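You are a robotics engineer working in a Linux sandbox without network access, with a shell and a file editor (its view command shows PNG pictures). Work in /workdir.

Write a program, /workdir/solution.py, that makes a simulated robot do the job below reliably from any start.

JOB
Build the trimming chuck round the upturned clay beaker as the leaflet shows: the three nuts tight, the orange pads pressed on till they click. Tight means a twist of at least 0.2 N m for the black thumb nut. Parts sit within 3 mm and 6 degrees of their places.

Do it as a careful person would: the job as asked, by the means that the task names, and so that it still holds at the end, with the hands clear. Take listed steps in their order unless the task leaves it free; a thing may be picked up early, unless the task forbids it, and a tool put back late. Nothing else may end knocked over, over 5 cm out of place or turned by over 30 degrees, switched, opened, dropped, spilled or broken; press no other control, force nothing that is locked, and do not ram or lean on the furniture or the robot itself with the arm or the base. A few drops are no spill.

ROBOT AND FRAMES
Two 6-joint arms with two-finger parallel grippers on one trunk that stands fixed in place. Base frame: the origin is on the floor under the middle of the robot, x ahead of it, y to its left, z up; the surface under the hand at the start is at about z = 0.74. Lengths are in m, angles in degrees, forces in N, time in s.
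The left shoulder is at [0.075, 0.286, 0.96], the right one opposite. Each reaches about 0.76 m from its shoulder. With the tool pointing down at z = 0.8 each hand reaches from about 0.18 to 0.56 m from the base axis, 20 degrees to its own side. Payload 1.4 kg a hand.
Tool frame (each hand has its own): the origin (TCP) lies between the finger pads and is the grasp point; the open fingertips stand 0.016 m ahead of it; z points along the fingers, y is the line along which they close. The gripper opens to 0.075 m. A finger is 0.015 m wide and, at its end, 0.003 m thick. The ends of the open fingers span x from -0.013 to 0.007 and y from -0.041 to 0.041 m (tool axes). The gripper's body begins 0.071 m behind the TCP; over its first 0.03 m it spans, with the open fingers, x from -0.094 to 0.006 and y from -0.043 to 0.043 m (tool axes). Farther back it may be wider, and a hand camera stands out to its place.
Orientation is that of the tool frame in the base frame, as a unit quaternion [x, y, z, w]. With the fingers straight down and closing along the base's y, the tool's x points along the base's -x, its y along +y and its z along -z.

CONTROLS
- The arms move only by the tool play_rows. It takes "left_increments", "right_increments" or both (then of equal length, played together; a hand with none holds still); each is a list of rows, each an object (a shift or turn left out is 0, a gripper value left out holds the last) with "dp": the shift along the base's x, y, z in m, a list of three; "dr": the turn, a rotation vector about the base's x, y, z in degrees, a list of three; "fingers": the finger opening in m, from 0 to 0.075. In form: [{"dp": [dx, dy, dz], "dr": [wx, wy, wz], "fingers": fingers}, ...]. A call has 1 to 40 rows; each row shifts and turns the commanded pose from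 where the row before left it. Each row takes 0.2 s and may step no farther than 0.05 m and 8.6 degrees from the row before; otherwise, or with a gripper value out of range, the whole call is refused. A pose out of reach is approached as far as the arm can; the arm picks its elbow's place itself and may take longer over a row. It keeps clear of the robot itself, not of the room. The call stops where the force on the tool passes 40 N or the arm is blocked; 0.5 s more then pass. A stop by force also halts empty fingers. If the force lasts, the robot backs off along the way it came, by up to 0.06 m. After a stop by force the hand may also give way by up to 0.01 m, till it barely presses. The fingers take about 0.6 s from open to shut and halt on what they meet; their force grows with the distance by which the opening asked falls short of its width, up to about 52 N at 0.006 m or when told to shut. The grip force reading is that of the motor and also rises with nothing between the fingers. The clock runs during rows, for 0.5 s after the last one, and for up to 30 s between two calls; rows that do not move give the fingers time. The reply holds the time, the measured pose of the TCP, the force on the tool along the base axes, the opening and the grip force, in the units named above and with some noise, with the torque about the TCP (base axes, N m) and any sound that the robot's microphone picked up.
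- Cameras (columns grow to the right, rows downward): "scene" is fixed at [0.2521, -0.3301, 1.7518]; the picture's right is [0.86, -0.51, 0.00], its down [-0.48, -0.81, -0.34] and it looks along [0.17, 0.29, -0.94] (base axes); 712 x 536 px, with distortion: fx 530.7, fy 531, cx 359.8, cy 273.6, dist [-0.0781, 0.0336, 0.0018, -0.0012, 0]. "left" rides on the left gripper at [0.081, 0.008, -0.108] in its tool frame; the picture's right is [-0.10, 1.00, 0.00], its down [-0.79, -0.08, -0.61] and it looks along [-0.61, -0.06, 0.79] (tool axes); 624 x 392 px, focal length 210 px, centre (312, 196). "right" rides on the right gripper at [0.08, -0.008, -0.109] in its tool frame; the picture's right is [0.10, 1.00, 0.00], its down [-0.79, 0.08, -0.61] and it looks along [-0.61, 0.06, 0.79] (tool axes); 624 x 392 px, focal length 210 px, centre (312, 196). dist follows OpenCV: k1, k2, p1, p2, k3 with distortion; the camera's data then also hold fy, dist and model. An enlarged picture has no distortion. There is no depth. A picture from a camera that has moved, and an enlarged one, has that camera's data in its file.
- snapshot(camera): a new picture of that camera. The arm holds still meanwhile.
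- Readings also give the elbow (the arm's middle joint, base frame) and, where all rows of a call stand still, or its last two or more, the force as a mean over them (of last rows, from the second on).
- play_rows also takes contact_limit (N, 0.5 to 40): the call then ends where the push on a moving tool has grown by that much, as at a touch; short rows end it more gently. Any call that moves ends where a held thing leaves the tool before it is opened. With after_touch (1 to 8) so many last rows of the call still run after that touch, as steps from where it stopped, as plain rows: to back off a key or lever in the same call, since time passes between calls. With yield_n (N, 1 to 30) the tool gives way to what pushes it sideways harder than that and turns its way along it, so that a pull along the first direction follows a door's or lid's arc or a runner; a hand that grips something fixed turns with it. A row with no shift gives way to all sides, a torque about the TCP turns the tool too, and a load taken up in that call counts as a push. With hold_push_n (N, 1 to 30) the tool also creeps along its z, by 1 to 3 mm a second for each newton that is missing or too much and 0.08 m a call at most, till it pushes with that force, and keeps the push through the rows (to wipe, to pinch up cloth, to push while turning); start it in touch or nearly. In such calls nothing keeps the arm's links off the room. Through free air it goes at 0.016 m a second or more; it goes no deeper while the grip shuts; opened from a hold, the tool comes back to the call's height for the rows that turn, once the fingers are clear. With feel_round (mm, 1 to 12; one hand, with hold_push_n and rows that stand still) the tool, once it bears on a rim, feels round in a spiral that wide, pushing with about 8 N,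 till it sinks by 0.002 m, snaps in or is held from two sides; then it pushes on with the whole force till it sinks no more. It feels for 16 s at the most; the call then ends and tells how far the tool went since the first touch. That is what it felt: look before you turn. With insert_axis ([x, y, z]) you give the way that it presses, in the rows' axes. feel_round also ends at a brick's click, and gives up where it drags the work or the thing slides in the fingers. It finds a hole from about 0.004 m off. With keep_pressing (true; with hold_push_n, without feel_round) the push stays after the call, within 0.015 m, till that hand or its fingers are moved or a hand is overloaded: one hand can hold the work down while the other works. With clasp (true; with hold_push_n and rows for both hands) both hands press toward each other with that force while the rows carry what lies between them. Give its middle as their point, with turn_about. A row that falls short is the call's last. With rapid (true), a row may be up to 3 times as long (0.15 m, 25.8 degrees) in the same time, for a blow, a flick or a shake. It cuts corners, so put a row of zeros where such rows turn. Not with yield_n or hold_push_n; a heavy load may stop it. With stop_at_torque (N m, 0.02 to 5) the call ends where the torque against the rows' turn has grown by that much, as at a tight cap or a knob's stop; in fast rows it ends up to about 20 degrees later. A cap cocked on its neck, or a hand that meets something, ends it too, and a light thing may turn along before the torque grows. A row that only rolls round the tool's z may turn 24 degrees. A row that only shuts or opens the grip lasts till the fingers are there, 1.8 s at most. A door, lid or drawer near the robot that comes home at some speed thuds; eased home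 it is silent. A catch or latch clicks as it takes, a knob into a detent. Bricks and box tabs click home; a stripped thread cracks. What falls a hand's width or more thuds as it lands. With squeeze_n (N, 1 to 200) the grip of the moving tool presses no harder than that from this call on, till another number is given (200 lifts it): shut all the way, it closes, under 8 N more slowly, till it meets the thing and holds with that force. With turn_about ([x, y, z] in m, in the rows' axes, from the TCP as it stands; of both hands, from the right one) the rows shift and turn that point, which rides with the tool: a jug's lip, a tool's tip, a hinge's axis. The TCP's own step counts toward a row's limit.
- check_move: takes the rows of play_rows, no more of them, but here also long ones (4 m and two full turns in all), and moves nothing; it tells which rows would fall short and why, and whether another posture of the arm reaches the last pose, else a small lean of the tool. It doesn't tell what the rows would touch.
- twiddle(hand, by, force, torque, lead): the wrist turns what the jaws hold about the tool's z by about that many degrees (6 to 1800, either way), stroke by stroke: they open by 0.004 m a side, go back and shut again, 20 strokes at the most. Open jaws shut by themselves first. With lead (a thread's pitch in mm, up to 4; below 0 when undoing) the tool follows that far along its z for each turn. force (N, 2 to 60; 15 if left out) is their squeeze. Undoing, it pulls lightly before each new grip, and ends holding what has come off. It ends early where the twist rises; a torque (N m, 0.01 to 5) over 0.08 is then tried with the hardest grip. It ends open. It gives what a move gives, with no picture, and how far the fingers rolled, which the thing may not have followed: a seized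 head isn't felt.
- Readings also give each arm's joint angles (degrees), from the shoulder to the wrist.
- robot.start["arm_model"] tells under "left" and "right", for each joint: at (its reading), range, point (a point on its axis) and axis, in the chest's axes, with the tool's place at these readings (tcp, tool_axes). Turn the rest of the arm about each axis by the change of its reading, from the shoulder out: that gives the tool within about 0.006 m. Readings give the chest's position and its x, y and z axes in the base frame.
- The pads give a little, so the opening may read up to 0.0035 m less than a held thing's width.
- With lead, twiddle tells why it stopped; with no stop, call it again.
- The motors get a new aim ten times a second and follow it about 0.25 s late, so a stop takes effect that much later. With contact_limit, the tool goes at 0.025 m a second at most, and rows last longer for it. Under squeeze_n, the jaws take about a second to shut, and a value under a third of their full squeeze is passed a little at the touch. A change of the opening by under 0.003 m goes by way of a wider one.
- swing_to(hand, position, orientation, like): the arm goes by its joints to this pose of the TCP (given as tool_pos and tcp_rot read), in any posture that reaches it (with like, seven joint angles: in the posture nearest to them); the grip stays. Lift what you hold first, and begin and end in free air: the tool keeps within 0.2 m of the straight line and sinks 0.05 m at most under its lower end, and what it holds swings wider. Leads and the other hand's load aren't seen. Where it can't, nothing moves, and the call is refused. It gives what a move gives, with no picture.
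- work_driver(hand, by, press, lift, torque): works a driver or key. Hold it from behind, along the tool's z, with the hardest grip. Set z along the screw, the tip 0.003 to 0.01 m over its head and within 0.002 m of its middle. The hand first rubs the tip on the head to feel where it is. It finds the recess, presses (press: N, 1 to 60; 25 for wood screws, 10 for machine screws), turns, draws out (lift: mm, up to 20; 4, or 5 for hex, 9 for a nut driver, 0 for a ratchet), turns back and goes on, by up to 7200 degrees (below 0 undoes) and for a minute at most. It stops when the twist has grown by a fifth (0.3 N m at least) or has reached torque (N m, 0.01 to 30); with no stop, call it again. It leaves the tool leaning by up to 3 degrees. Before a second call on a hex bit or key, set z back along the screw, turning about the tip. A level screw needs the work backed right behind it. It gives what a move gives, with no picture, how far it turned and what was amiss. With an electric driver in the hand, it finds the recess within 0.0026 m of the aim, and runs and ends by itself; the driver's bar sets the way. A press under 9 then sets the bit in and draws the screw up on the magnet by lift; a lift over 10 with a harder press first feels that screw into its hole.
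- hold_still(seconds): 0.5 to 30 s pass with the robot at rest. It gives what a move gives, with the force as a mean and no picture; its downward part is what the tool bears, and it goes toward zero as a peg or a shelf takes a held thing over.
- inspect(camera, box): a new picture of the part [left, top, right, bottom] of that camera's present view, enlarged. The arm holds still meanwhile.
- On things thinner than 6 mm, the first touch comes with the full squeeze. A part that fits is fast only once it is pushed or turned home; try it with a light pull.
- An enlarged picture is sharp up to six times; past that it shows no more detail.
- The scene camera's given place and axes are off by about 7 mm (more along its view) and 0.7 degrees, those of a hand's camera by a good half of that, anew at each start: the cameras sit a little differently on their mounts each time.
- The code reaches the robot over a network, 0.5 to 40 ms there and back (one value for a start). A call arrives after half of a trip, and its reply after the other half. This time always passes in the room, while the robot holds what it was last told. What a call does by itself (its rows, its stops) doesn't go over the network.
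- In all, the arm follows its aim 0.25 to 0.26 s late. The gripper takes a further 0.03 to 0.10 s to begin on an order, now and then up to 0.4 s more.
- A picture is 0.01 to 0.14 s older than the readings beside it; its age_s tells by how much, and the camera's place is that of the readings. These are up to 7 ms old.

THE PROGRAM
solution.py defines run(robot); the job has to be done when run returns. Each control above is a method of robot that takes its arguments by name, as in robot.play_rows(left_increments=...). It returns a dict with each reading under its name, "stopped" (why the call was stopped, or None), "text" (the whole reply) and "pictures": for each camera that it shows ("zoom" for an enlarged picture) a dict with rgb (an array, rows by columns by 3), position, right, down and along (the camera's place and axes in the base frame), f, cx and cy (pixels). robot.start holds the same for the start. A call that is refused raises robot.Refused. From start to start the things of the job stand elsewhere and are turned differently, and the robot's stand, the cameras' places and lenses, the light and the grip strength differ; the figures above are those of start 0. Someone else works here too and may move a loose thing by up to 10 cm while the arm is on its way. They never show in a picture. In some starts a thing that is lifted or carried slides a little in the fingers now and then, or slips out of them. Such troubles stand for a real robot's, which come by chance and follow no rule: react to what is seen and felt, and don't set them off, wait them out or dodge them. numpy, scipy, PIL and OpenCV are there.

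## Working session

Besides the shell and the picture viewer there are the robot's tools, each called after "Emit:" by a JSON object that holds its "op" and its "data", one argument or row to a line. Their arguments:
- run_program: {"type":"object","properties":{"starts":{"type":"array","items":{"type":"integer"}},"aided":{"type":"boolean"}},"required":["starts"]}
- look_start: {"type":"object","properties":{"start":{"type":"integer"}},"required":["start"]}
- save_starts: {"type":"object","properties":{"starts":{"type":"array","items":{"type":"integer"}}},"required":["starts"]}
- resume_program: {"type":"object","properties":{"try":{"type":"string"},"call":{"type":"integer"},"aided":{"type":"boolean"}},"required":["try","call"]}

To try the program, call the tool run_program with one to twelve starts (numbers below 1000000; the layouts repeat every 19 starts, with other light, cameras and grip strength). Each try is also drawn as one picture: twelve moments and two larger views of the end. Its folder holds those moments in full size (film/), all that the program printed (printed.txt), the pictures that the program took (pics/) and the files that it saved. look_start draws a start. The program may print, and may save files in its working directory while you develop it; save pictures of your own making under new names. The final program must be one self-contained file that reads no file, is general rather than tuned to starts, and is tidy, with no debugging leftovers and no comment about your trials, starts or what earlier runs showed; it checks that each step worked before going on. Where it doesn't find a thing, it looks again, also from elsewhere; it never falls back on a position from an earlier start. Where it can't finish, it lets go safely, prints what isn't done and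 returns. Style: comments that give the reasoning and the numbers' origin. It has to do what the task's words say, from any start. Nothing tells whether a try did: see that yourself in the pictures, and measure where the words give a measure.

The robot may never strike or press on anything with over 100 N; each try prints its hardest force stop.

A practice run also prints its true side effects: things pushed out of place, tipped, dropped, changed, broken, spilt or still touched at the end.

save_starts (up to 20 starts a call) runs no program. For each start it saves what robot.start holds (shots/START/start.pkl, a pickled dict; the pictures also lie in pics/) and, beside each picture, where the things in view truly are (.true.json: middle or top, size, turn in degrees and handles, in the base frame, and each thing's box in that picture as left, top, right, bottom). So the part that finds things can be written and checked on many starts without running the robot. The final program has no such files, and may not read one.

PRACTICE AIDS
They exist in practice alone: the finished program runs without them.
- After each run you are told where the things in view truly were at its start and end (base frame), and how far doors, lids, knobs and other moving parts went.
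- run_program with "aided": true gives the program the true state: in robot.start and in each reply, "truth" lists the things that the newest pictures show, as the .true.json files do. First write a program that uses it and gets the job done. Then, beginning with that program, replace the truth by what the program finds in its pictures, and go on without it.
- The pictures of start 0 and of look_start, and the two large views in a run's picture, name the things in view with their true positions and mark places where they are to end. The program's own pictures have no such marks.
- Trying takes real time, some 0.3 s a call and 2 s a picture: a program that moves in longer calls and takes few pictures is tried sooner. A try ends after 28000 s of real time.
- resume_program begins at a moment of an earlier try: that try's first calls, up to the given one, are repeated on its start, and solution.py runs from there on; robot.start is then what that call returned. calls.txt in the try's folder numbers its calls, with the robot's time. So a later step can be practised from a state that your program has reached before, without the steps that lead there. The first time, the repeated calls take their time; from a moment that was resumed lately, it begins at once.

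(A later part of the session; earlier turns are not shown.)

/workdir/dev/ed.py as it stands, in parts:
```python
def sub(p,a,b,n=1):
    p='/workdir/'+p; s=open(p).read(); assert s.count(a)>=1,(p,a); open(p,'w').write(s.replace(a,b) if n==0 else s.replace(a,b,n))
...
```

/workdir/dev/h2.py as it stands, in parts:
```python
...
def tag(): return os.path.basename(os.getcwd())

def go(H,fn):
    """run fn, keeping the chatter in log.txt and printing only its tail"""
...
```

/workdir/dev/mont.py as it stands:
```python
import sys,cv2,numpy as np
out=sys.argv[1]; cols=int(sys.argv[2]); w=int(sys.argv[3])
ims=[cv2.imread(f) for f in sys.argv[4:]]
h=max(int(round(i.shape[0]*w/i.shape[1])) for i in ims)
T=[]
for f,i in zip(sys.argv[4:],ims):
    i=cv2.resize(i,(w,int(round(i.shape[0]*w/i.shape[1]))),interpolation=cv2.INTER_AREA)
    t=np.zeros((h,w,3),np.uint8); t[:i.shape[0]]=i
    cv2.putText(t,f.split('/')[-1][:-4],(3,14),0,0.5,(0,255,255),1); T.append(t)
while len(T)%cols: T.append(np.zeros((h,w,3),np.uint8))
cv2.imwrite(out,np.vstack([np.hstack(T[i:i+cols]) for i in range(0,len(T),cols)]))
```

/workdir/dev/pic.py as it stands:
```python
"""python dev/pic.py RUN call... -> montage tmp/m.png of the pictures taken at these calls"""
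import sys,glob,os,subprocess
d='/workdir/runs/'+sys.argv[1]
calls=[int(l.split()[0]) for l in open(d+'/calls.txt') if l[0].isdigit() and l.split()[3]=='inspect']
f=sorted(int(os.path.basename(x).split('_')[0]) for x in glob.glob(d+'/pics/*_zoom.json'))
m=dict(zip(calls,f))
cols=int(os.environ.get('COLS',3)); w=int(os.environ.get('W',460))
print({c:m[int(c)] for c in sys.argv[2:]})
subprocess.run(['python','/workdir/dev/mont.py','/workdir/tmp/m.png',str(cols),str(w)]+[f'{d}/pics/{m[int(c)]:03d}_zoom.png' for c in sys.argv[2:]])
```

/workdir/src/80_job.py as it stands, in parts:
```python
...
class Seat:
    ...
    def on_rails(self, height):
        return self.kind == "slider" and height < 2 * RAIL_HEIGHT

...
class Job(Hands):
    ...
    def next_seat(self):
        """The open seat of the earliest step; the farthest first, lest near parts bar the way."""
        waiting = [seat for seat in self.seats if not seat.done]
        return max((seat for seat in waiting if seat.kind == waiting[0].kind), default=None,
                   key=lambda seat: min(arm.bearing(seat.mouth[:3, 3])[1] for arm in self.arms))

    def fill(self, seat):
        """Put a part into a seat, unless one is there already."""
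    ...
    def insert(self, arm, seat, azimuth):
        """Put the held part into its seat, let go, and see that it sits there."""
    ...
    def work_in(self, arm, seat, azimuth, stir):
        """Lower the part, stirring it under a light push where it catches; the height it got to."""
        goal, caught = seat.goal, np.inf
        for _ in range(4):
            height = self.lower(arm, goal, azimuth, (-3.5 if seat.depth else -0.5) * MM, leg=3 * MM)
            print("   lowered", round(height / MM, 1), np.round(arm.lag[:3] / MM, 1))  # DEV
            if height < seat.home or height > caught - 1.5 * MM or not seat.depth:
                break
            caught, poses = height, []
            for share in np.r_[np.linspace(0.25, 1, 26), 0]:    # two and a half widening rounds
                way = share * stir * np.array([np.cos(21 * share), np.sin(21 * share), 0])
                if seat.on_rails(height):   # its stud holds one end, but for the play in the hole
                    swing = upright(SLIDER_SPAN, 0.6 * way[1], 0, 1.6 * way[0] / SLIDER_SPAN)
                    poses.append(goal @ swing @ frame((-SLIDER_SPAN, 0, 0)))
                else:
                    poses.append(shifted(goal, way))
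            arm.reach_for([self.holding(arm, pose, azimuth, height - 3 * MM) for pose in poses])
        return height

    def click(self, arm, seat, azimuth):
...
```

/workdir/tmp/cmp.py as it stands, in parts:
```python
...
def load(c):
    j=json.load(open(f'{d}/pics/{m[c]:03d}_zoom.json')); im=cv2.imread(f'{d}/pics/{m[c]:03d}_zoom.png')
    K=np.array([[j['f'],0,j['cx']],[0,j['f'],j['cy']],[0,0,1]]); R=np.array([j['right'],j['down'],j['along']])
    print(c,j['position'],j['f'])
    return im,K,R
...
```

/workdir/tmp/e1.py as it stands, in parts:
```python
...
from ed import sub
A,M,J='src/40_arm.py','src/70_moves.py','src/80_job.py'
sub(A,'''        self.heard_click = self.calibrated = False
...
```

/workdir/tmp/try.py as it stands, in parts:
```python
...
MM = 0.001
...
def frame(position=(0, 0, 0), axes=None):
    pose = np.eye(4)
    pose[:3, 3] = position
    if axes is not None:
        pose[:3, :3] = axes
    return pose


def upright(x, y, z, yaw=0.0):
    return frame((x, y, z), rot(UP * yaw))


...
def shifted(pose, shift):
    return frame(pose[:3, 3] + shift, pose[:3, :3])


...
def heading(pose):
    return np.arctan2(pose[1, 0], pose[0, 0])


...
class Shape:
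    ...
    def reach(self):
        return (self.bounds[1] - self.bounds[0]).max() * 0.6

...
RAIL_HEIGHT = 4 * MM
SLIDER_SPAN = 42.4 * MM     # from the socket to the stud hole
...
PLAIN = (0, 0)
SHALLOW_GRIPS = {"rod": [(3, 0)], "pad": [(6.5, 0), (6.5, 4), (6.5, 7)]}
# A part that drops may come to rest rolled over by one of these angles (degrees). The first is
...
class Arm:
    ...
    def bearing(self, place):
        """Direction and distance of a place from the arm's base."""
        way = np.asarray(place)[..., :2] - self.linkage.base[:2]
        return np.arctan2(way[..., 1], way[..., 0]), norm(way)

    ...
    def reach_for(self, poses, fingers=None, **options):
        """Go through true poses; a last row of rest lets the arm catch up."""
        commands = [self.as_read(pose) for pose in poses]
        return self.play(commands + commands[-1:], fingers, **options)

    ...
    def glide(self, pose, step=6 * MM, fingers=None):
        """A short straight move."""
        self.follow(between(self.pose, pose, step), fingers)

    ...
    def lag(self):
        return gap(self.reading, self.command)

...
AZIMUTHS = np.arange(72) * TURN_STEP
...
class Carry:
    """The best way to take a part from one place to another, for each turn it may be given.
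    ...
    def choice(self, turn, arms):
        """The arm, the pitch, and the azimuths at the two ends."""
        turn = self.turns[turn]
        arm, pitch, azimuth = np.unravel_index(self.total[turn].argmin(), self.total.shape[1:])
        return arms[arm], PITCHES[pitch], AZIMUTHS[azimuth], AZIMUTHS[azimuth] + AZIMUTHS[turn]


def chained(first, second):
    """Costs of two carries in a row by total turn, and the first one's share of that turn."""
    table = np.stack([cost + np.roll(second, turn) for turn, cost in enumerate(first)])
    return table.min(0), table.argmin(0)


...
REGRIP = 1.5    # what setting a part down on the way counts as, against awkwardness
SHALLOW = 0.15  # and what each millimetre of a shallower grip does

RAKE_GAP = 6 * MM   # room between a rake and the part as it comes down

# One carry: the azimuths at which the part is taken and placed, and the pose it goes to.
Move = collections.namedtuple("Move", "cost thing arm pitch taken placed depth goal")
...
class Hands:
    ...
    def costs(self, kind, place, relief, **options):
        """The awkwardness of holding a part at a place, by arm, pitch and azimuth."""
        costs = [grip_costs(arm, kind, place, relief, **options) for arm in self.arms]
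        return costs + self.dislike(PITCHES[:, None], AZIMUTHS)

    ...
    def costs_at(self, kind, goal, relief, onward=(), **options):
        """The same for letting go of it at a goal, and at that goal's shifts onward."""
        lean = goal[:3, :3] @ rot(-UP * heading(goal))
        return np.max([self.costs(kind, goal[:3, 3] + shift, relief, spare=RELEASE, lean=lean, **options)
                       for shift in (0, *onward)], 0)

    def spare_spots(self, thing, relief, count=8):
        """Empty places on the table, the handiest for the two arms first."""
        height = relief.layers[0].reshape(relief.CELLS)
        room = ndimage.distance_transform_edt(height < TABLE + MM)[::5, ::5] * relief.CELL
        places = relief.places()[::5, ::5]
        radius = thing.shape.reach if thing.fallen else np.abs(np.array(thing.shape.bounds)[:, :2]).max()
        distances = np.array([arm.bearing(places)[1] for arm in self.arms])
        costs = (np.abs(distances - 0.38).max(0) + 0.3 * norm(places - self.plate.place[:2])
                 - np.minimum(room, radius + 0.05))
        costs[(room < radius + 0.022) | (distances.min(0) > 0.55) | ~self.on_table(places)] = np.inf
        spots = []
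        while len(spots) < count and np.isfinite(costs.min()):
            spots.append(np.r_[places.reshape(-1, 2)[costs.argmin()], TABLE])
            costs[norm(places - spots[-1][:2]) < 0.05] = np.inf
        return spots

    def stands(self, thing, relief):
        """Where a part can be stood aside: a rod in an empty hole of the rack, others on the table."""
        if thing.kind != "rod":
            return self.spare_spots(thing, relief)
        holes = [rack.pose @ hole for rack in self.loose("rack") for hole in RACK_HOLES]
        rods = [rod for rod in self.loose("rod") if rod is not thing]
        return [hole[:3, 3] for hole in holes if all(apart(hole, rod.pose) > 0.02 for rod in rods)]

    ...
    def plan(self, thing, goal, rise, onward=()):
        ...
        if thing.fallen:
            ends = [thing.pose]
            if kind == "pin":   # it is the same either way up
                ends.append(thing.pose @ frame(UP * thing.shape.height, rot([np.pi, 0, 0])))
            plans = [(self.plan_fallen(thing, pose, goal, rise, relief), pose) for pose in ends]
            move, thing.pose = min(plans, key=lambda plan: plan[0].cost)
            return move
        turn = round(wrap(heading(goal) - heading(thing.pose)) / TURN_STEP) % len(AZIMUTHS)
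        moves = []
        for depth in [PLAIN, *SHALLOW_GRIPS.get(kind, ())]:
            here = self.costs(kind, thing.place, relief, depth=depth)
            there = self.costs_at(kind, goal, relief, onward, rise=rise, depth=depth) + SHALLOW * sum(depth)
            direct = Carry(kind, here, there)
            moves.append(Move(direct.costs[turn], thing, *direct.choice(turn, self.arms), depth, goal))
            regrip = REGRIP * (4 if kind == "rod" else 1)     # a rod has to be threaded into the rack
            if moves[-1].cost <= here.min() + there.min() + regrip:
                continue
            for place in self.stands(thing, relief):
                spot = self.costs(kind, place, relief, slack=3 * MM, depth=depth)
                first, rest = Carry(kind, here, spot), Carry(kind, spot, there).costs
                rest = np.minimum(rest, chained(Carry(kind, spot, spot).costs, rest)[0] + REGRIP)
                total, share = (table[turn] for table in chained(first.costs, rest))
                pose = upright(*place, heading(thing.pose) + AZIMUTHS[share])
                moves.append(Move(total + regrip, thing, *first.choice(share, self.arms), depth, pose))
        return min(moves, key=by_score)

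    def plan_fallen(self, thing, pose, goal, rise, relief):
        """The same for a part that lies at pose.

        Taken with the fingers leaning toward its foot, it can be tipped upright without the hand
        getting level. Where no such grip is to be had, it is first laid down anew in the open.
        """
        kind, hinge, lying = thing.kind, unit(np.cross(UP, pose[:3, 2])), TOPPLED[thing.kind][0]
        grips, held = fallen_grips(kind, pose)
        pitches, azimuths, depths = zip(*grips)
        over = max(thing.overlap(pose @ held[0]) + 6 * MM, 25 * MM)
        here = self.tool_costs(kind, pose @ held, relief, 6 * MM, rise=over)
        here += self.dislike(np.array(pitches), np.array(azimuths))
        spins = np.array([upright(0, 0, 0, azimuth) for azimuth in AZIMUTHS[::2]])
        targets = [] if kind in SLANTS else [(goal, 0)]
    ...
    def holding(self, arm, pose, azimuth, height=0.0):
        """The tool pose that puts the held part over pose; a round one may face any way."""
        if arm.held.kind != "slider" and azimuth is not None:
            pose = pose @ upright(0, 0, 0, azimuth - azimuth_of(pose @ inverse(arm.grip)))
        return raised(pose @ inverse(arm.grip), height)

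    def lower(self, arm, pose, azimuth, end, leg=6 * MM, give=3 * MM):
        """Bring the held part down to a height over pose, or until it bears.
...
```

```bash
cd /workdir; sed -n 20,48p src/30_parts.py; grep -n -B1 "   at \[0\.[0-9] [34]\.\|   at \[1\. [34]\." runs/058_start329/log.txt | grep look | head -8 | cut -c1-60
```

```text
RACK_DEPTH = 20 * MM
ROD_COLLAR = 59 * MM        # top of the collar, on which the pad comes to rest
SLOTS = [upright(0, 0, 0, k * 120 * DEG) for k in range(3)]


def plate_shape():
    shape = Shape().turned([(112, -15.5), (112, 0)], [0, 1]).hole(6.6, 0)
    for slot in SLOTS:
        for side in (-1, 1):
            shape.block((62.7, 106.9), (12.5 * side, 16.5 * side), (0, 4), slot)
        shape.turned([(2.9, 0), (2.9, 23), (1.9, 24)], [2], slot @ frame((STUD_CIRCLE, 0, 0)))
    return shape


def rack_shape():
    shape = Shape().block((-82, 82), (-20, 20), (0, 25))
    for hole in RACK_HOLES:
        shape.hole(4.4, 20, hole)
    return shape


SHAPES = {
    "plate": plate_shape(),
    "slider": Shape().turned([(10.6, 0), (10.6, 20.7), (9.1, 22.2)], [0, 1, 2]).hole(5.2, 22.2)
                     .block((9.2, 56.2), (-11.9, 11.9), (0, 11.6))
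                     .hole(3.6, 11.6, frame((SLIDER_SPAN, 0, 0))),
    "nut": Shape().turned([(7, 0), (7, 3), (13.3, 3), (13.6, 4), (13.6, 13), (13, 14)], [2, 5]).hole(3.4, 14),
    "pin": Shape().turned([(5, 0), (6, 1), (6, 45), (5, 46)], [1, 2, 3]),
    "cone": Shape().turned([(29.6, 0), (29.6, 10), (21.1, 24)], [0, 2]).hole(6.3, 24),
68-[183] look {'slider': 0.75} ld[-0.11 -0.12  0.2   0.01  0
74-[192] look {'slider': 0.74} ld[-0.19 -0.09  0.12 -0.01  0
76-[195] look {'slider': 0.74} ld[ 0.02  0.11 -0.06  0.02  0
79-[200] look {'slider': 0.75} ld[-0.14 -0.04  0.12 -0.01 -0
89-[224] look {'slider': 0.74} ld[-0.12 -0.07  0.08  0.    0
101-[242] look {'slider': 0.71} ld[-0.2  -0.11  0.09 -0.01  
113-[270] look {'slider': 0.72} ld[-0.08 -0.08  0.14  0.   -
119-[279] look {'slider': 0.73} ld[-0.1  -0.07  0.11 -0.01 -
```

```bash
cd /workdir; COLS=2 W=700 python dev/pic.py 058_start329 182 183 223 224; cp tmp/m.png tmp/m1.png; python dev/mont.py tmp/m2.png 1 1400 runs/058_start329/L0183.jpg runs/058_start329/L0224.jpg
```

```text
{'182': 207, '183': 208, '223': 252, '224': 253}
```

View /workdir/tmp/m1.png

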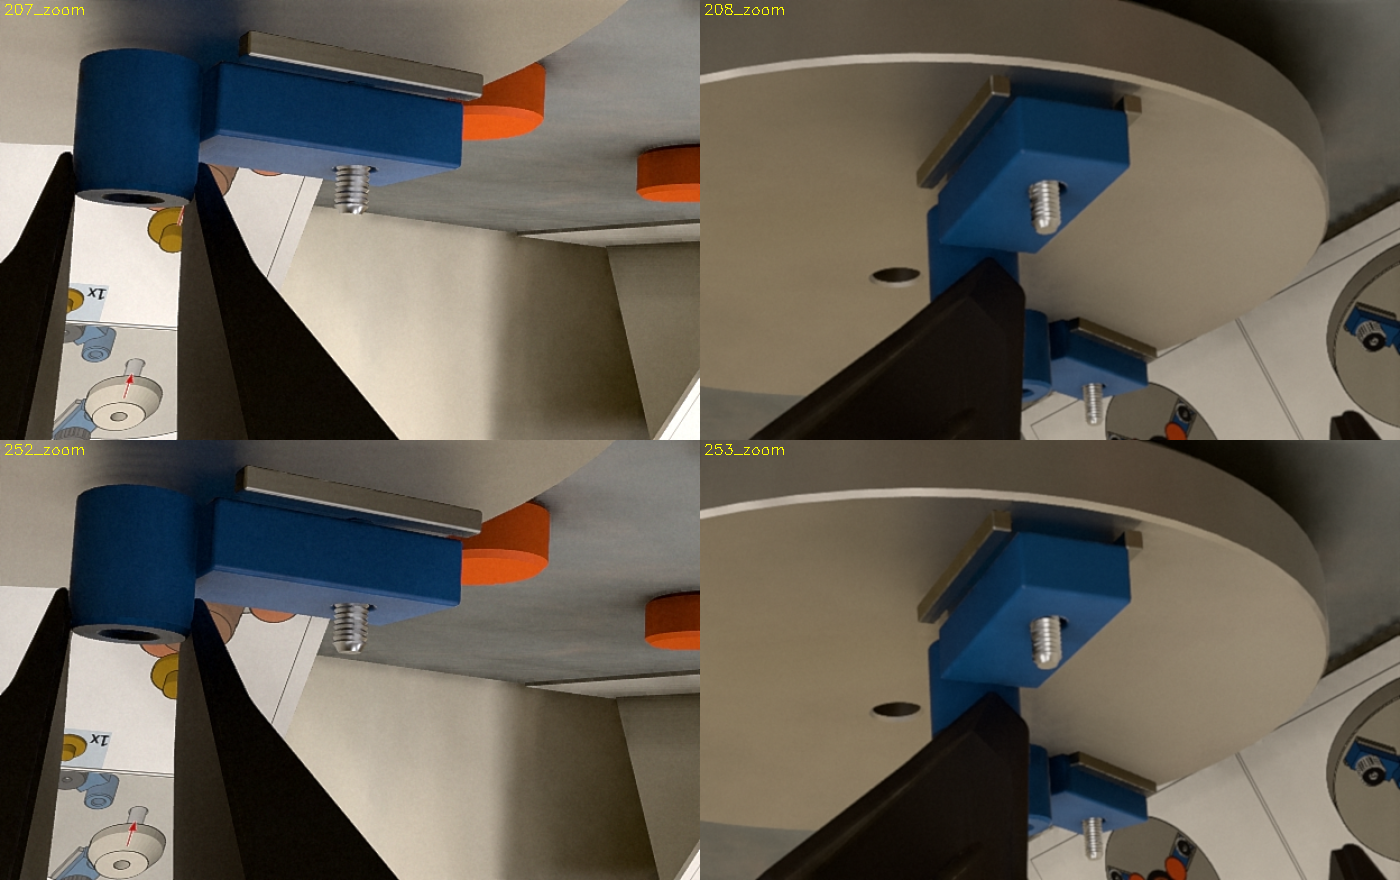

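View /workdir/tmp/m2.png

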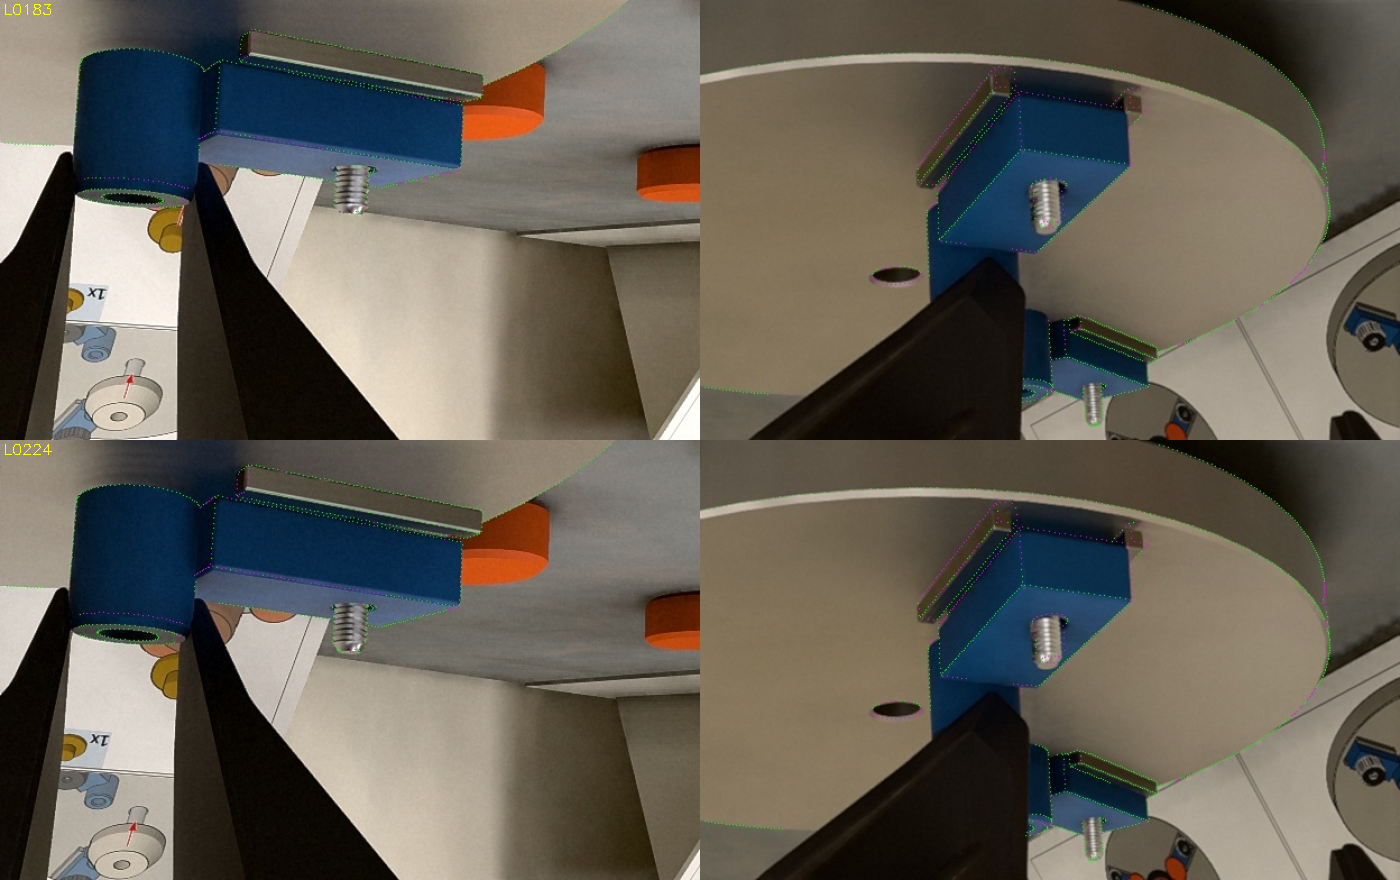

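```bash
cd /workdir; cat > tmp/rails.py <<'E'
import glob,re,collections
c=collections.Counter()
for f in sorted(glob.glob('runs/04[5-9]*/log.txt')+glob.glob('runs/05*/log.txt')):
    kind=None; prev=None
    for l in open(f):
        if l.startswith('====='): kind=l.split()[1]
        if kind!='slider': continue
        if l.startswith('   lowered'):
            h=float(l.split()[1])
            if prev is not None and 2.3<=prev<8: c['rub ok' if h<1.5 else 'rub no']+=1
            elif h<8: c['direct ok' if h<1.5 else 'direct rails']+=1
            prev=h
        elif l.startswith('   at'): prev=None
print(c)
E
python tmp/rails.py; grep -n "def save\|def load" -A16 dev/h.py | head -60; sed -n 40,70p dev/h2.py; ls dev; grep "SAVED" runs/058_start329/log.txt | head -3;  grep "SAVED" runs/058_start310/log.txt | head -4; grep "SAVED" runs/058_start325/log.txt | head -4
```

```text
Counter({'direct rails': 76, 'direct ok': 71, 'rub no': 58, 'rub ok': 15})
40:def save(H,name):
41-    mis=H.__dict__.pop('mishaps',None); r=H.robot; st=H.eyes.__dict__.pop('study',None); last=H.eyes.__dict__.pop('last',None)
42-    class P(pickle.Pickler):
43-        def persistent_id(s,o): return 'robot' if o is r else None
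44-    P(open(f'/workdir/tmp/{name}.pkl','wb')).dump((H,r.n)); H.eyes.study=st; H.eyes.last=last; H.mishaps=mis; print('SAVED',name,'at call',r.n)
45:def load(robot,name):
46-    robot=Count(robot)
47-    class U(pickle.Unpickler):
48-        def persistent_load(s,i): return robot
49-    H,robot.n=U(open(f'/workdir/tmp/{name}.pkl','rb')).load(); instrument(H)
50-    for t in H.things: t.shape=SHAPES[t.kind]
51-    for k,v in dict(dropped=[],last_move=None,failed=[]).items(): H.__dict__.setdefault(k,v)
52-    for a in H.arms: a.outward=1 if a.side=='left' else -1
53-    H.eyes.__dict__.setdefault('mirages',[]); H.mishaps=Trouble,robot.Refused,ValueError,cv2.error
54-    return H
55-def rep(arm,tag,text=''):
56-    print(f'[{arm.robot.n}]',tag,'lag',show6(gap(arm.reading,arm.command)),'F',arm.force,'T',arm.torque,'w',arm.opening,extra(text))

def whole(H,fresh=True):
    def f():
        try:
            H.build(); print('BUILT',H.robot.t)
        except H.mishaps as t:
            H.free_hands(); print('GAVE UP',repr(t))
    go(H,f)
__pycache__
build.py
cal.py
cams.py
cl.py
cl2.py
ctx.sh
d1.py
dims.py
ed.py
h.py
h2.py
h3.py
head.txt
ins.py
kf.py
kin.py
kin0.py
ks.py
lib.py
m1.py
m2.py
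m3.py
m4.py
m5.py
mont.py
pic.py
pl.py
rp.py
stub_ahead.py
stub_deaf.py
stub_drop.py
stub_full.py
stub_land.py
stub_notight.py
stub_survey.py
sv.py
t1.py
t10.py
t2.py
t3.py
t4.py
t5.py
t6.py
t7.py
t8.py
t9.py
tb.py
tcpz.py
x.py
SAVED s_058_start329_91 at call 91
SAVED s_058_start329_143 at call 143
SAVED s_058_start329_377 at call 377
SAVED s_058_start310_111 at call 111
SAVED s_058_start310_163 at call 163
SAVED s_058_start310_416 at call 416
SAVED s_058_start310_666 at call 666
SAVED s_058_start325_189 at call 189
SAVED s_058_start325_242 at call 242
SAVED s_058_start325_313 at call 313
SAVED s_058_start325_640 at call 640
```

```bash
cd /workdir; cat > tmp/e2.py <<'E'
import sys; sys.path.insert(0,'dev')
from ed import sub
P,M,J='src/30_parts.py','src/70_moves.py','src/80_job.py'
sub(J,'''            print("   lowered", round(height / MM, 1), np.round(arm.lag[:3] / MM, 1))  # DEV
''','''            print("   lowered", round(height / MM, 1), np.round(arm.lag[:3] / MM, 1))  # DEV
            if seat.on_rails(height):
                return self.off_rails(arm, seat, azimuth, height, stir / 2)
''')
sub(J,'''                if seat.on_rails(height):   # its stud holds one end, but for the play in the hole
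                    swing = upright(SLIDER_SPAN, 0.6 * way[1], 0, 1.6 * way[0] / SLIDER_SPAN)
                    poses.append(goal @ swing @ frame((-SLIDER_SPAN, 0, 0)))
                else:
                    poses.append(shifted(goal, way))
            arm.reach_for([self.holding(arm, pose, azimuth, height - 3 * MM) for pose in poses])
        return height
''','''                poses.append(self.holding(arm, shifted(goal, way), azimuth, height - 3 * MM))
            arm.reach_for(poses)
        return height

    def off_rails(self, arm, seat, azimuth, height, shift):
        """Lift a slider that rests on a rail, and set it down a little to either side, then askew.

        The rails leave it 0.6 mm a side, which is too little to see, and its flat foot does not slide.
        """
        for aside, askew in np.array([(1, 0), (-1, 0), (0, 1), (0, -1)]) * shift:
            if height < 0.4 * RAIL_HEIGHT:
                break
            aim = seat.goal @ upright(SLIDER_SPAN, aside, 0, askew / SLIDER_SPAN) @ frame((-SLIDER_SPAN, 0, 0))
            arm.glide(self.holding(arm, aim, azimuth, RAIL_HEIGHT + 3 * MM))
            height = self.lower(arm, aim, azimuth, -3.5 * MM, leg=3 * MM)
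            print("   rails", aside, askew, round(height / MM, 1), np.round(arm.lag[:3] / MM, 1))  # DEV
        return height
''')
sub(P,'''"pad": [(6.5, 0), (6.5, 4), (6.5, 7)]}''','''"pad": [(6.5, 0), (6.5, 4), (3, 7), (6.5, 7)]}''')
sub(M,'''        moves = []
        for depth in [PLAIN, *SHALLOW_GRIPS.get(kind, ())]:
            here = self.costs(kind, thing.place, relief, depth=depth)
            there = self.costs_at(kind, goal, relief, onward, rise=rise, depth=depth) + SHALLOW * sum(depth)
            direct = Carry(kind, here, there)
            moves.append(Move(direct.costs[turn], thing, *direct.choice(turn, self.arms), depth, goal))
            regrip = REGRIP * (4 if kind == "rod" else 1)     # a rod has to be threaded into the rack
            if moves[-1].cost <= here.min() + there.min() + regrip:
                continue
            for place in self.stands(thing, relief):
                spot = self.costs(kind, place, relief, slack=3 * MM, depth=depth)
                first, rest = Carry(kind, here, spot), Carry(kind, spot, there).costs
                rest = np.minimum(rest, chained(Carry(kind, spot, spot).costs, rest)[0] + REGRIP)
                total, share = (table[turn] for table in chained(first.costs, rest))
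                pose = upright(*place, heading(thing.pose) + AZIMUTHS[share])
                moves.append(Move(total + regrip, thing, *first.choice(share, self.arms), depth, pose))
        return min(moves, key=by_score)
''','''        regrip = REGRIP * (4 if kind == "rod" else 1)     # a rod has to be threaded into the rack
        far_out = min(arm.bearing(thing.place)[1] for arm in self.arms) > HANDY

        @functools.lru_cache(None)
        def standing(place, depth, slack=3 * MM):
            return self.costs(kind, np.array(place), relief, slack=slack, depth=depth)

        moves, plain = [], standing(tuple(thing.place), PLAIN, 0)
        for depth in [PLAIN, *SHALLOW_GRIPS.get(kind, ())]:
            # Fingertips may squeeze a round part away, so that is only risked well within reach.
            here = standing(tuple(thing.place), depth, 0) + depth[1] * far_out
            there = self.costs_at(kind, goal, relief, onward, rise=rise, depth=depth) + SHALLOW * sum(depth)
            direct = Carry(kind, here, there)
            moves.append(Move(direct.costs[turn], thing, *direct.choice(turn, self.arms), depth, goal))
            if moves[-1].cost <= plain.min() + there.min() + regrip:
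                continue
            for place in map(tuple, self.stands(thing, relief)):
                spot = standing(place, PLAIN)
                first, rest = Carry(kind, plain, spot), Carry(kind, standing(place, depth), there).costs
                rest = np.minimum(rest, chained(Carry(kind, spot, spot).costs, rest)[0] + REGRIP)
                total, share = (table[turn] for table in chained(first.costs, rest))
                pose = upright(*place, heading(thing.pose) + AZIMUTHS[share])
                moves.append(Move(total + regrip, thing, *first.choice(share, self.arms), PLAIN, pose))
        return min(moves, key=by_score)
''')
sub(M,'''SHALLOW = 0.15  # and what each millimetre of a shallower grip does

''','''SHALLOW = 0.15  # and what each millimetre of a shallower grip does

HANDY = 0.55        # this far from its base an arm can still take a part at most angles
''')
sub(M,'''(distances.min(0) > 0.55)''','''(distances.min(0) > HANDY)''')
E
python tmp/e2.py && python dev/build.py tmp/try.py; head -12 dev/kin.py; cat > dev/stub_res.py <<'E'
import sys,glob; sys.path.insert(0,'/workdir/dev')
from h2 import *
STATES={'329':'s_058_start329_143','310':'s_058_start310_163','325':'s_058_start325_313'}
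def run(robot):
    H=load(robot,STATES[tag().split('start')[1][:3]])
    def f():
        seat=H.next_seat(); H.fill(seat); print('DONE',seat)
    go(H,f)
    print(''.join(l for l in open('log.txt') if l.startswith(('   ','plan'))))
E
cp dev/stub_res.py solution.py
```

```text
tmp/try.py 2813 lines
long 2661 111
undefined []
"""offline kinematic run of the planner from saved survey states"""
import sys,io,contextlib,traceback; sys.path.insert(0,'/workdir/dev')
from h import *
class Dummy: Refused=KeyError
def fresh(n):
    class U(pickle.Unpickler):
        def persistent_load(s,i): return None
    old,_=U(open(f'/workdir/tmp/sv_{n}.pkl','rb')).load()
    r=Dummy(); r.start=pickle.load(open(f'/workdir/shots/{n}/start.pkl','rb'))
    H=Job(r)
    for a,b in zip(H.arms,old.arms): a.__dict__.update({k:v for k,v in b.__dict__.items() if k not in('robot','linkage')})
    for t in old.things:
```

Emit:
{"op": "resume_program", "data": {
  "try": "058_start329",
  "call": 143
}}

```text
start 329: the program ran to its end; ended at 177 s after 43 calls; force stops 0; side effects: none; picture: runs/059_start329/film.png
truly, at the start (base frame, m): chuck plate middle [0.583, -0.164, 0.77], turned 4.0 degrees; centre pin middle [0.541, -0.351, 0.763], turned -8.0 degrees; centring cone middle [0.407, -0.184, 0.752], turned 14.0 degrees; leather-hard beaker middle [0.398, -0.418, 0.792], turned 105.0 degrees; trimming spinner middle [0.504, -0.586, 0.749], turned -58.0 degrees; chuck slider middle [0.352, 0.117, 0.751], turned 89.0 degrees; chuck rod middle [0.304, -0.243, 0.781], turned -104.0 degrees; chuck slider middle [0.572, 0.113, 0.751], turned 116.0 degrees; chuck rod middle [0.294, -0.285, 0.781], turned -104.0 degrees; chuck slider middle [0.285, -0.067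, 0.751], turned -4.0 degrees; chuck rod middle [0.284, -0.328, 0.781], turned -104.0 degrees; black thumb nut middle [0.329, 0.038, 0.747], turned -129.0 degrees; chuck pad middle [0.644, 0.021, 0.749], turned 1.0 degrees; black thumb nut middle [0.4, -0.093, 0.747], turned -85.0 degrees; chuck pad middle [0.677, 0.168, 0.749], turned 174.0 degrees; black thumb nut middle [0.556, 0.031, 0.747], turned -27.0 degrees
truly, at the end (base frame, m): chuck plate middle [0.583, -0.164, 0.77], turned 4.0 degrees; centre pin middle [0.541, -0.351, 0.763], turned -8.0 degrees; centring cone middle [0.407, -0.184, 0.752], turned 14.0 degrees; leather-hard beaker middle [0.398, -0.418, 0.792], turned 105.0 degrees; trimming spinner middle [0.504, -0.586, 0.749], turned -58.0 degrees; chuck slider middle [0.649, -0.195, 0.787], turned -26.0 degrees; chuck slider middle [0.578, -0.09, 0.787], turned 94.0 degrees; chuck slider middle [0.285, -0.067, 0.751], turned -4.0 degrees; black thumb nut middle [0.329, 0.038, 0.747], turned -129.0 degrees; chuck pad middle [0.644, 0.021, 0.749], turned 1.0 degrees; black thumb nut middle [0.4, -0.093, 0.747], turned -85.0 degrees; chuck pad middle [0.677, 0.168, 0.749], turned 174.0 degrees; black thumb nut middle [0.556, 0.031, 0.747], turned -27.0 degrees; chuck pad middle [0.485, 0.048, 0.749], turned 88.0 degrees; trimming chuck leaflet middle [0.831, -0.173, 0.873], turned -91.0 degrees; kiln shelf middle [0.625, 0.271, 0.826], turned 90.0 degrees

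   final slider 1 [0.4 0.6] 0.8
DONE slider 1

plan slider 2.81 right 48 40 20  (0, 0) [0.59 0.12 0.74] [ 0.58 -0.09  0.78]
   at [ 2.  26.3] 0.4 lag [-0.2 -0.2 -0.5]
   at [ 1.2 27.1] 0.0 lag [ 0.6  0.1 -0. ]
   at [ 0.8 27.2] 0.1 lag [ 0.5 -0.1  0.2]
   lowered -0.4 [0.6 0.2 3.1]
   at [0.5 0.4] 0.5 lag [ 0.6 -0.1  3. ]
   final slider 1 [0.4 0.6] 0.8
```

Emit:
{"op": "resume_program", "data": {
  "try": "058_start310",
  "call": 163
}}

```text
start 310: the program ran to its end; ended at 187 s after 44 calls; force stops 0; side effects: none; picture: runs/060_start310/film.png
truly, at the start (base frame, m): chuck plate middle [0.583, -0.164, 0.77], turned 4.0 degrees; centre pin middle [0.541, -0.351, 0.763], turned -8.0 degrees; centring cone middle [0.407, -0.184, 0.752], turned 14.0 degrees; leather-hard beaker middle [0.398, -0.418, 0.792], turned 105.0 degrees; trimming spinner middle [0.504, -0.586, 0.749], turned -58.0 degrees; chuck slider middle [0.352, 0.117, 0.751], turned 89.0 degrees; chuck rod middle [0.304, -0.243, 0.781], turned -104.0 degrees; chuck slider middle [0.572, 0.113, 0.751], turned 116.0 degrees; chuck rod middle [0.294, -0.285, 0.781], turned -104.0 degrees; chuck slider middle [0.285, -0.067, 0.751], turned -4.0 degrees; chuck rod middle [0.284, -0.328, 0.781], turned -104.0 degrees; black thumb nut middle [0.329, 0.038, 0.747], turned -129.0 degrees; chuck pad middle [0.644, 0.021, 0.749], turned 1.0 degrees; black thumb nut middle [0.4, -0.093, 0.747], turned -85.0 degrees; chuck pad middle [0.677, 0.168, 0.749], turned 174.0 degrees; black thumb nut middle [0.556, 0.031, 0.747], turned -27.0 degrees
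truly, at the end (base frame, m): chuck plate middle [0.583, -0.164, 0.77], turned 4.0 degrees; centre pin middle [0.541, -0.351, 0.763], turned -8.0 degrees; centring cone middle [0.407, -0.184, 0.752], turned 14.0 degrees; leather-hard beaker middle [0.398, -0.418, 0.792], turned 105.0 degrees; trimming spinner middle [0.504, -0.586, 0.749], turned -58.0 degrees; chuck slider middle [0.649, -0.196, 0.787], turned -26.0 degrees; chuck rod middle [0.304, -0.243, 0.781], turned -104.0 degrees; chuck slider middle [0.577, -0.091, 0.787], turned 94.0 degrees; chuck rod middle [0.294, -0.285, 0.781], turned -104.0 degrees; chuck slider middle [0.285, -0.067, 0.751], turned -4.0 degrees; chuck rod middle [0.284, -0.328, 0.781], turned -104.0 degrees; black thumb nut middle [0.329, 0.038, 0.747], turned -129.0 degrees; chuck pad middle [0.644, 0.021, 0.749], turned 1.0 degrees; black thumb nut middle [0.4, -0.093, 0.747], turned -85.0 degrees; chuck pad middle [0.677, 0.168, 0.749], turned 174.0 degrees; black thumb nut middle [0.556, 0.031, 0.747], turned -27.0 degrees
!! lost right 0.85 0.892 [-5.8 -1.   0.9]
   final slider 1 [0.4 0.7] 0.9
DONE slider 1

plan slider 2.75 right 48 30 10  (0, 0) [0.57 0.08 0.74] [ 0.56 -0.12  0.78]
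   at [ 1.7 27.3] 0.5 lag [ 0.1 -0.2 -0.3]
   at [ 0.9 26.3] 0.2 lag [-0.1 -0.5 -0.8]
   lowered 2.5 [0.6 0.3 5.9]
   rails 0.00125 0.0 -0.2 [1.  0.6 3.2]
   at [0.3 0.4] 0.8 lag [1.1 0.5 3.4]
   final slider 1 [0.4 0.7] 0.9
```

```bash
cd /workdir; sed -n 12,200p dev/kin.py | cut -c1-170 | tail -45; ls tmp/sv_*.pkl | tr '\n' ' '
```

```text
        else:
            t=HH.last_move.thing if s.held is None else s.held
            s.opening=GRIPS[t.kind][0]*MM if sys._getframe(1).f_code.co_name=='set_fingers' else 0.0
    return True
Arm.play=play
def look(s,wanted,centre,radius,*arms,**k):
    for a in s.arms:
        if a.held: a.held.pose=a.pose@a.grip
    return True
Hands.look=look
Hands.check_hold=lambda s,arm,*w: look(s,[],None,None)
def lower(s,arm,pose,azimuth,end,**k):
    ok=arm.reach_for([s.holding(arm,pose,azimuth,0)]); arm.heard_click=True
    if not ok: raise Trouble('short lowering')
    return 0.0
Hands.lower=lower
def tighten(s,seat):
    arm,pitch,az=s.strokes(seat.thing)
    print('   strokes',arm.side,round(pitch/DEG),round((az[0]-az[-1])/DEG))
    s.straddle(arm,seat.thing,az[-1],pitch,spare=RELEASE); s.rise_from(arm,seat.thing)
Job.tighten=tighten
tp=Hands.take_post
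def take_post(s,*a):
    r=tp(s,*a)
    if r is None: print('   NOPOST')
    return r
Hands.take_post=take_post
Hands.check_table=Job.check_seated=lambda s,*a: None
def fail(s,*a): raise SystemError
Job.free_hands=fail
def runit(n):
    global HH
    HH=H=fresh(n)
    out=io.StringIO(); t=time.time(); STAT.clear()
    with contextlib.redirect_stdout(out):
        try: H.build()
        except SystemError: pass
        except Exception: traceback.print_exc(file=out)
    L=[l for l in out.getvalue().split('\n') if not l.startswith(('   at','   final','   lowered','   press','   bear'))]
    open(f'/workdir/tmp/kin_{n}.txt','w').write('\n'.join(L))
    P=[l.split() for l in L if l.startswith('plan')]
    print(n,'done',sum(s.done for s in H.seats),'carries',len(P),'rows',STAT.get('rows'),'nopost',sum('NOPOST' in l for l in L),'strokes',[int(l.split()[-1]) for l in L i
    return H
if __name__=='__main__':
    for n in sys.argv[1:]: runit(n)
tmp/sv_0.pkl tmp/sv_1.pkl tmp/sv_10.pkl tmp/sv_11.pkl tmp/sv_12.pkl tmp/sv_13.pkl tmp/sv_14.pkl tmp/sv_15.pkl tmp/sv_16.pkl tmp/sv_17.pkl tmp/sv_18.pkl tmp/sv_2.pkl tmp/sv_3.pkl tmp/sv_4.pkl tmp/sv_5.pkl tmp/sv_6.pkl tmp/sv_7.pkl tmp/sv_8.pkl tmp/sv_9.pkl 
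```

```bash
cd /workdir; python - <<'E'
import sys; sys.path.insert(0,'dev')
from ed import sub
sub('src/80_job.py','''            aim = seat.goal @ upright(SLIDER_SPAN, aside, 0, askew / SLIDER_SPAN) @ frame((-SLIDER_SPAN, 0, 0))
''','''            hole = seat.goal @ upright(SLIDER_SPAN, aside, 0, askew / SLIDER_SPAN)
            aim = hole @ frame((-SLIDER_SPAN, 0, 0))
''')
E
python dev/build.py; mkdir -p tmp/kin_old; cp tmp/kin_*.txt tmp/kin_old/; (OMP_NUM_THREADS=1 python dev/kin.py 6 0 2 4 8 10 12 14 16 18 > tmp/k1.txt 2>&1 &) ; (OMP_NUM_THREADS=1 python dev/kin.py 17 1 3 5 7 9 11 13 15 > tmp/k2.txt 2>&1 &); grep -n "passed its limit" -B14 -A6 runs/058_start321/log.txt | cut -c1-200
```

```text
/workdir/solution.py 2814 lines
undefined []
295-[646] look {'rod': 0.95} ld[-0.04 -0.05  0.07 -0.02  0.04 -0.03] rd[ 0.05 -0.67  1.52 -0.   -0.07 -0.11] rodd[  0.44  -0.81 -19.72  -0.29  -0.28  -0.11]
296-   at [0.3 0.9] 0.1 lag [0.1 0.1 2.9]
297-[651] look {'rod': 0.95} ld[ 0.03  0.1   0.05  0.02 -0.   -0.  ] rd[-0.14  0.52 -1.06  0.04  0.12  0.07] rodd[-0.05  0.22 -0.37  0.26  0.15 -0.  ]
298-   final rod 2 [0.3 1.1] 0.2
299-===== pad 1 call 651 t 798.4
300-SAVED s_058_start321_651 at call 651
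301-plan pad 7.8 right 39 40 55  (6.5, 0) [0.47 0.04 0.74] [ 0.64 -0.11  0.84]
302-[654] look {'pad': 0.95} rd[ 0.07  0.01 -0.38  0.05 -0.3   0.01] padd[-0.51  0.06  0.01 -0.    0.02 -0.04]
303-[656] look {'pad': 0.93} rd[-0.08  0.16 -0.47 -0.01 -0.02  0.02] padd[ 0.52 -0.94  0.04  0.    0.   -1.86]
304-[658] look {'pad': 0.9} rd[ 0.08 -0.06 -0.09 -0.01  0.02 -0.02] padd[-0.29  0.24  0.01  0.   -0.01  2.14]
305-[662] look {'pad': 0.79} rd[0. 0. 0. 0. 0. 0.] padd[ 0.57 -0.68 22.67  0.03  0.03 -0.03]
306-!! lost right 0.688 0.859 [-10.5  -2.   -2.6]
307-[667] look {'plate': 0.86} ld[-0.53 -0.2   1.33 -0.1  -0.15 -0.24] rd[-10.55  -1.96  -2.57  -0.24   0.04  -0.54]
308-[669] look {'pad': 0.84} ld[ 0.22  0.41  0.12 -0.04  0.05 -0.01] rd[-0.09 -0.13 -0.06 -0.02  0.05  0.28] padd[ 165.73 -153.17  103.52    0.18   -0.39   14.72]
309:!! note stopped in row 3 (right hand): the force on the tool passed its limit at 40 N (the readings are from after the stop); the commanded pose is now the measured one
310-!! pad 1: the right arm was stopped on its way
311:!! note stopped in row 4 (right hand): the force on the tool passed its limit at 40 N (the readings are from after the stop); the commanded pose is now the measured one
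312-[677] look {'pad': 0.77} rd[0. 0. 0. 0. 0. 0.] padd[-234.61  112.27  -91.26    0.39   -2.94  -11.06]
313-[687] look {'pad': 0.92} rd[ 0.21  0.52  0.36  0.3  -0.27 -0.07] padd[-0.99 -0.27  0.   -0.01  0.01 -0.22]
314-  find[scene] rack [(0.9, 0.467, -0.287)]
315-  find[scene] pad [(0.99, 0.41, 0.001), (0.98, 0.613, 0.099), (0.97, 0.61, 0.009)]
316-  find[scene] spinner [(0.89, 0.693, -0.335)]
317-[700] look {'plate': 0.9} ld[0.97 0.14 0.22 0.08 0.09 0.02]
--
420-[860] look {'pad': 0.2} rd[0. 0. 0. 0. 0. 0.] padd[0. 0. 0. 0. 0. 0.]
421-[860] look {'pad': 0.25} rd[0. 0. 0. 0. 0. 0.] padd[0. 0. 0. 0. 0. 0.]
422-[860] look {'pad': 0.19} rd[0. 0. 0. 0. 0. 0.] padd[0. 0. 0. 0. 0. 0.]
423-[860] look {'pad': 0.17} rd[0. 0. 0. 0. 0. 0.] padd[0. 0. 0. 0. 0. 0.]
424-[860] look {'pad': 0.09} rd[0. 0. 0. 0. 0. 0.] padd[0. 0. 0. 0. 0. 0.]
425-[860] look {'pad': 0.21} rd[0. 0. 0. 0. 0. 0.] padd[0. 0. 0. 0. 0. 0.]
426-[860] look {'pad': 0.15} rd[0. 0. 0. 0. 0. 0.] padd[0. 0. 0. 0. 0. 0.]
427-[860] look {'pad': 0.18} rd[0. 0. 0. 0. 0. 0.] padd[0. 0. 0. 0. 0. 0.]
428-[860] look {'pad': 0.2} rd[0. 0. 0. 0. 0. 0.] padd[0. 0. 0. 0. 0. 0.]
429-[860] look {'pad': 0.1} rd[0. 0. 0. 0. 0. 0.] padd[0. 0. 0. 0. 0. 0.]
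430-[860] look {'pad': 0.91} rd[0. 0. 0. 0. 0. 0.] padd[0. 0. 0. 0. 0. 0.]
431-!! slip pad 0.19 0.908284023668639
432-[860] look {'pad': 0.91} rd[0. 0. 0. 0. 0. 0.] padd[0. 0. 0. 0. 0. 0.]
433-[860] look {'pad': 0.91} rd[0. 0. 0. 0. 0. 0.] padd[-217.35  126.36 -131.52    0.77  -18.36   38.12]
434:!! note stopped in row 2 (right hand): the force on the tool passed its limit at 42 N (the readings are from after the stop); the commanded pose is now the measured one
435-  find[scene] rack [(0.91, 0.467, -0.287)]
436-  find[scene] pad [(0.97, 0.361, -0.029)]
437-  find[scene] spinner [(0.93, 0.692, -0.335)]
438-[877] look {'plate': 0.93} ld[ 0.56 -0.19 -0.28  0.08  0.02 -0.15]
439-[879] look {'plate': 0.91} rd[ 1.68  0.94 -4.67  0.28  0.91  0.32]
440-MISSING {} cal [array([ 0.43,  2.19, -2.62]), array([-0.72, -0.49, -3.59])]
```

```bash
cd /workdir; sed -n 375,420p runs/058_start321/log.txt | grep -v "padd\[0. 0. 0. 0. 0. 0.\]$" | cut -c1-200; sed -n 440,500p runs/058_start321/log.txt | grep -v '^\[' | cut -c1-160; sed -n '663,672p;850,866p' runs/058_start321/calls.txt | paste -sd' '; COLS=3 W=460 python dev/pic.py 058_start321 666 667 669 852 853 860
```

```text
[821] look {'pad': 0.86} ld[ 0.04  0.09 -0.08  0.03 -0.02  0.05] rd[ 0.91 -0.88 -1.33  0.14  0.03  0.14] padd[-11.08  -2.39   1.33   0.2    3.52   0.56]
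   at [ 6.8 43.4] 1.7 lag [4.5 2.9 9.5]
[824] look {'pad': 0.56} ld[-0.13 -0.01  0.01 -0.01 -0.01 -0.01] rd[ 1.48 -1.08  2.07 -0.05  0.15 -0.15] padd[ 9.1   2.28 -3.29 -0.33 -2.21 -0.37]
   at [16.1 40.1] 3.5 lag [ 7.1  2.5 19.2]
[827] look {'pad': 0.5} ld[-0.04  0.01  0.   -0.    0.    0.01] rd[0.82 0.23 0.8  0.1  0.01 0.09] padd[ 0.67 -0.2  -0.37  0.24 -0.64  0.07]
   at [16.7 39.8] 4.2 lag [ 7.8  1.9 19.8]
[830] look {'pad': 0.61} ld[-0.03  0.03 -0.02  0.01 -0.    0.01] rd[ 0.98 -0.27  0.22  0.01 -0.19 -0.05] padd[-0.13  0.22 -0.88 -0.14  0.58 -0.14]
   at [16.5 38.9] 3.6 lag [ 7.4  2.8 19.6]
   lowered 37.0 [12.9  2.5 20.7]
   lowered 41.3 [ 4.6  2.3 10.3]
[835] look {'pad': 0.89} ld[-0.01  0.05 -0.05  0.01 -0.01  0.03] rd[ 0.37  0.29  1.45  0.1  -0.66  0.14] padd[-10.5   -1.15   4.25   0.03   1.35   0.22]
   at [ 6.5 43.1] 2.3 lag [ 4.5  2.4 10.4]
[838] look {'pad': 0.63} ld[-0.08 -0.01  0.04 -0.01  0.   -0.02] rd[ 1.73  1.29  0.66 -0.   -0.2  -0.19] padd[ 8.11  0.67 -7.47 -0.23 -0.59 -0.15]
   at [14.2 35.7] 2.8 lag [ 6.1  1.5 16.2]
[841] look {'pad': 0.63} ld[-0.03  0.04 -0.01 -0.   -0.    0.01] rd[ 1.37 -0.41  0.29  0.13  0.    0.28] padd[ 1.09 -0.08 -0.19  0.21 -0.41  0.5 ]
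   at [15.2 35.5] 3.3 lag [ 6.7  2.2 16.5]
[844] look {'pad': 0.64} ld[-0.03 -0.01 -0.01 -0.   -0.    0.  ] rd[ 0.42 -0.58 -0.29 -0.04  0.06  0.13] padd[-0.35 -0.05 -2.29 -0.15  0.14 -0.06]
   at [14.9 33.2] 3.1 lag [ 7.1  2.4 15. ]
   lowered 31.6 [11.9  2.1 16.6]
   lowered 35.8 [ 4.6  1.4 10.1]
[849] look {'pad': 0.45} ld[ 0.02  0.03 -0.05  0.   -0.01  0.01] rd[ 0.8   1.07  3.46 -0.17 -0.1  -0.02] padd[-8.57 -1.05  5.79 -0.27  2.05 -0.41]
   at [ 6.4 39. ] 1.1 lag [4.4 1.8 9.9]
!! lost right 0.653 0.822 [0.7 0.9 2.4]
[852] look {'plate': 0.82} ld[ 0.1  -0.11 -0.06  0.   -0.    0.  ] rd[ 0.72  0.94  2.35  0.1  -0.72 -0.12]
!! slip pad 0.18 0.6227678571428571
!! pad 2: the pad is not to be seen in the fingers
MISSING {} cal [array([ 0.43,  2.19, -2.62]), array([-0.72, -0.49, -3.59])]
===== pad 2 call 885 t 1281.4
SAVED s_058_start321_885 at call 885
plan pad 2.02 right 24 50 0  (0, 0) [ 0.36 -0.03  0.74] [ 0.57 -0.16  0.84]
   at [ 1.3 13.8] 0.5 lag [-1.   0.6 -2. ]
   at [ 0.3 13.4] 0.2 lag [-0.   0.1 -2.1]
   (deaf) snap
   lowered -0.4 [-0.1 -0.6  3.2]
   press -2.1 [ 0.5 -1.   7.5] [-1.1  0.2 14.6] False
   press -2.8 [ 1. -1. 10.] [-2.   0.3 18. ] False
   press -3.9 [ 1.6 -1.6 12.1] [-4.2 -0.9 19.9] False
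   press -4.5 [ 3.  -1.6 14.8] [-6.9 -2.9 22. ] False
   (deaf) snap
   seated pad 2 0.8803418803418803 [0.4 1.2] 0.6
===== spinner call 927 t 1341.5
SAVED s_058_start321_927 at call 927
plan spinner 1.99 right 39 -5 15  (0, 0) [ 0.69 -0.34  0.74] [ 0.62 -0.16  0.88]
   at [2.1 1.3] 0.5 lag [-0.5 -0.1 -1.2]
   at [0.5 2.6] 0.3 lag [-0.   0.1 -0.8]
   lowered 0.7 [ 0.9 -0.5  1.2]
   at [0.7 0.6] 0.3 lag [ 1.  -0.2  1.2]
   at [1.5 0.6] 0.5 lag [ 1.1 -0.2  1.2]
   at [1.4 0.6] 0.4 lag [1.3 0.6 1.4]
   at [2.  0.7] 0.6 lag [1.  1.  1.3]
   at [1.2 0.7] 0.3 lag [ 1.2 -0.4  1.5]
   final spinner [2.4 0.5] 0.3
!! spinner: the spinner does not sit right
  find[scene] rack [(0.92, 0.467, -0.287)]
  find[scene] spinner [(0.9, 0.621, -0.156)]
MISSING {} cal [array([ 0.43,  2.19, -2.62]), array([-0.72, -0.49, -3.59])]
===== spinner call 994 t 1456.1
SAVED s_058_start321_994 at call 994
663 835.1 s play_rows 664 843.0 s play_rows 665 848.9 s play_rows 666 849.0 s inspect 667 849.0 s inspect 668 856.6 s inspect 669 856.6 s inspect 670 858.6 s play_rows 671 859.5 s play_rows 672 860.4 s play_rows 850 1188.4 s play_rows 851 1188.4 s inspect 852 1188.5 s inspect 853 1198.7 s inspect 854 1198.7 s inspect 855 1213.1 s play_rows 856 1214.1 s play_rows 857 1216.2 s play_rows 858 1221.9 s play_rows 859 1226.0 s play_rows 860 1226.0 s inspect 861 1228.0 s play_rows 862 1229.5 s play_rows 863 1230.4 s play_rows 864 1231.3 s play_rows 865 1232.4 s play_rows 866 1234.3 s play_rows
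{'666': 715, '667': 716, '669': 718, '852': 907, '853': 908, '860': 916}
```

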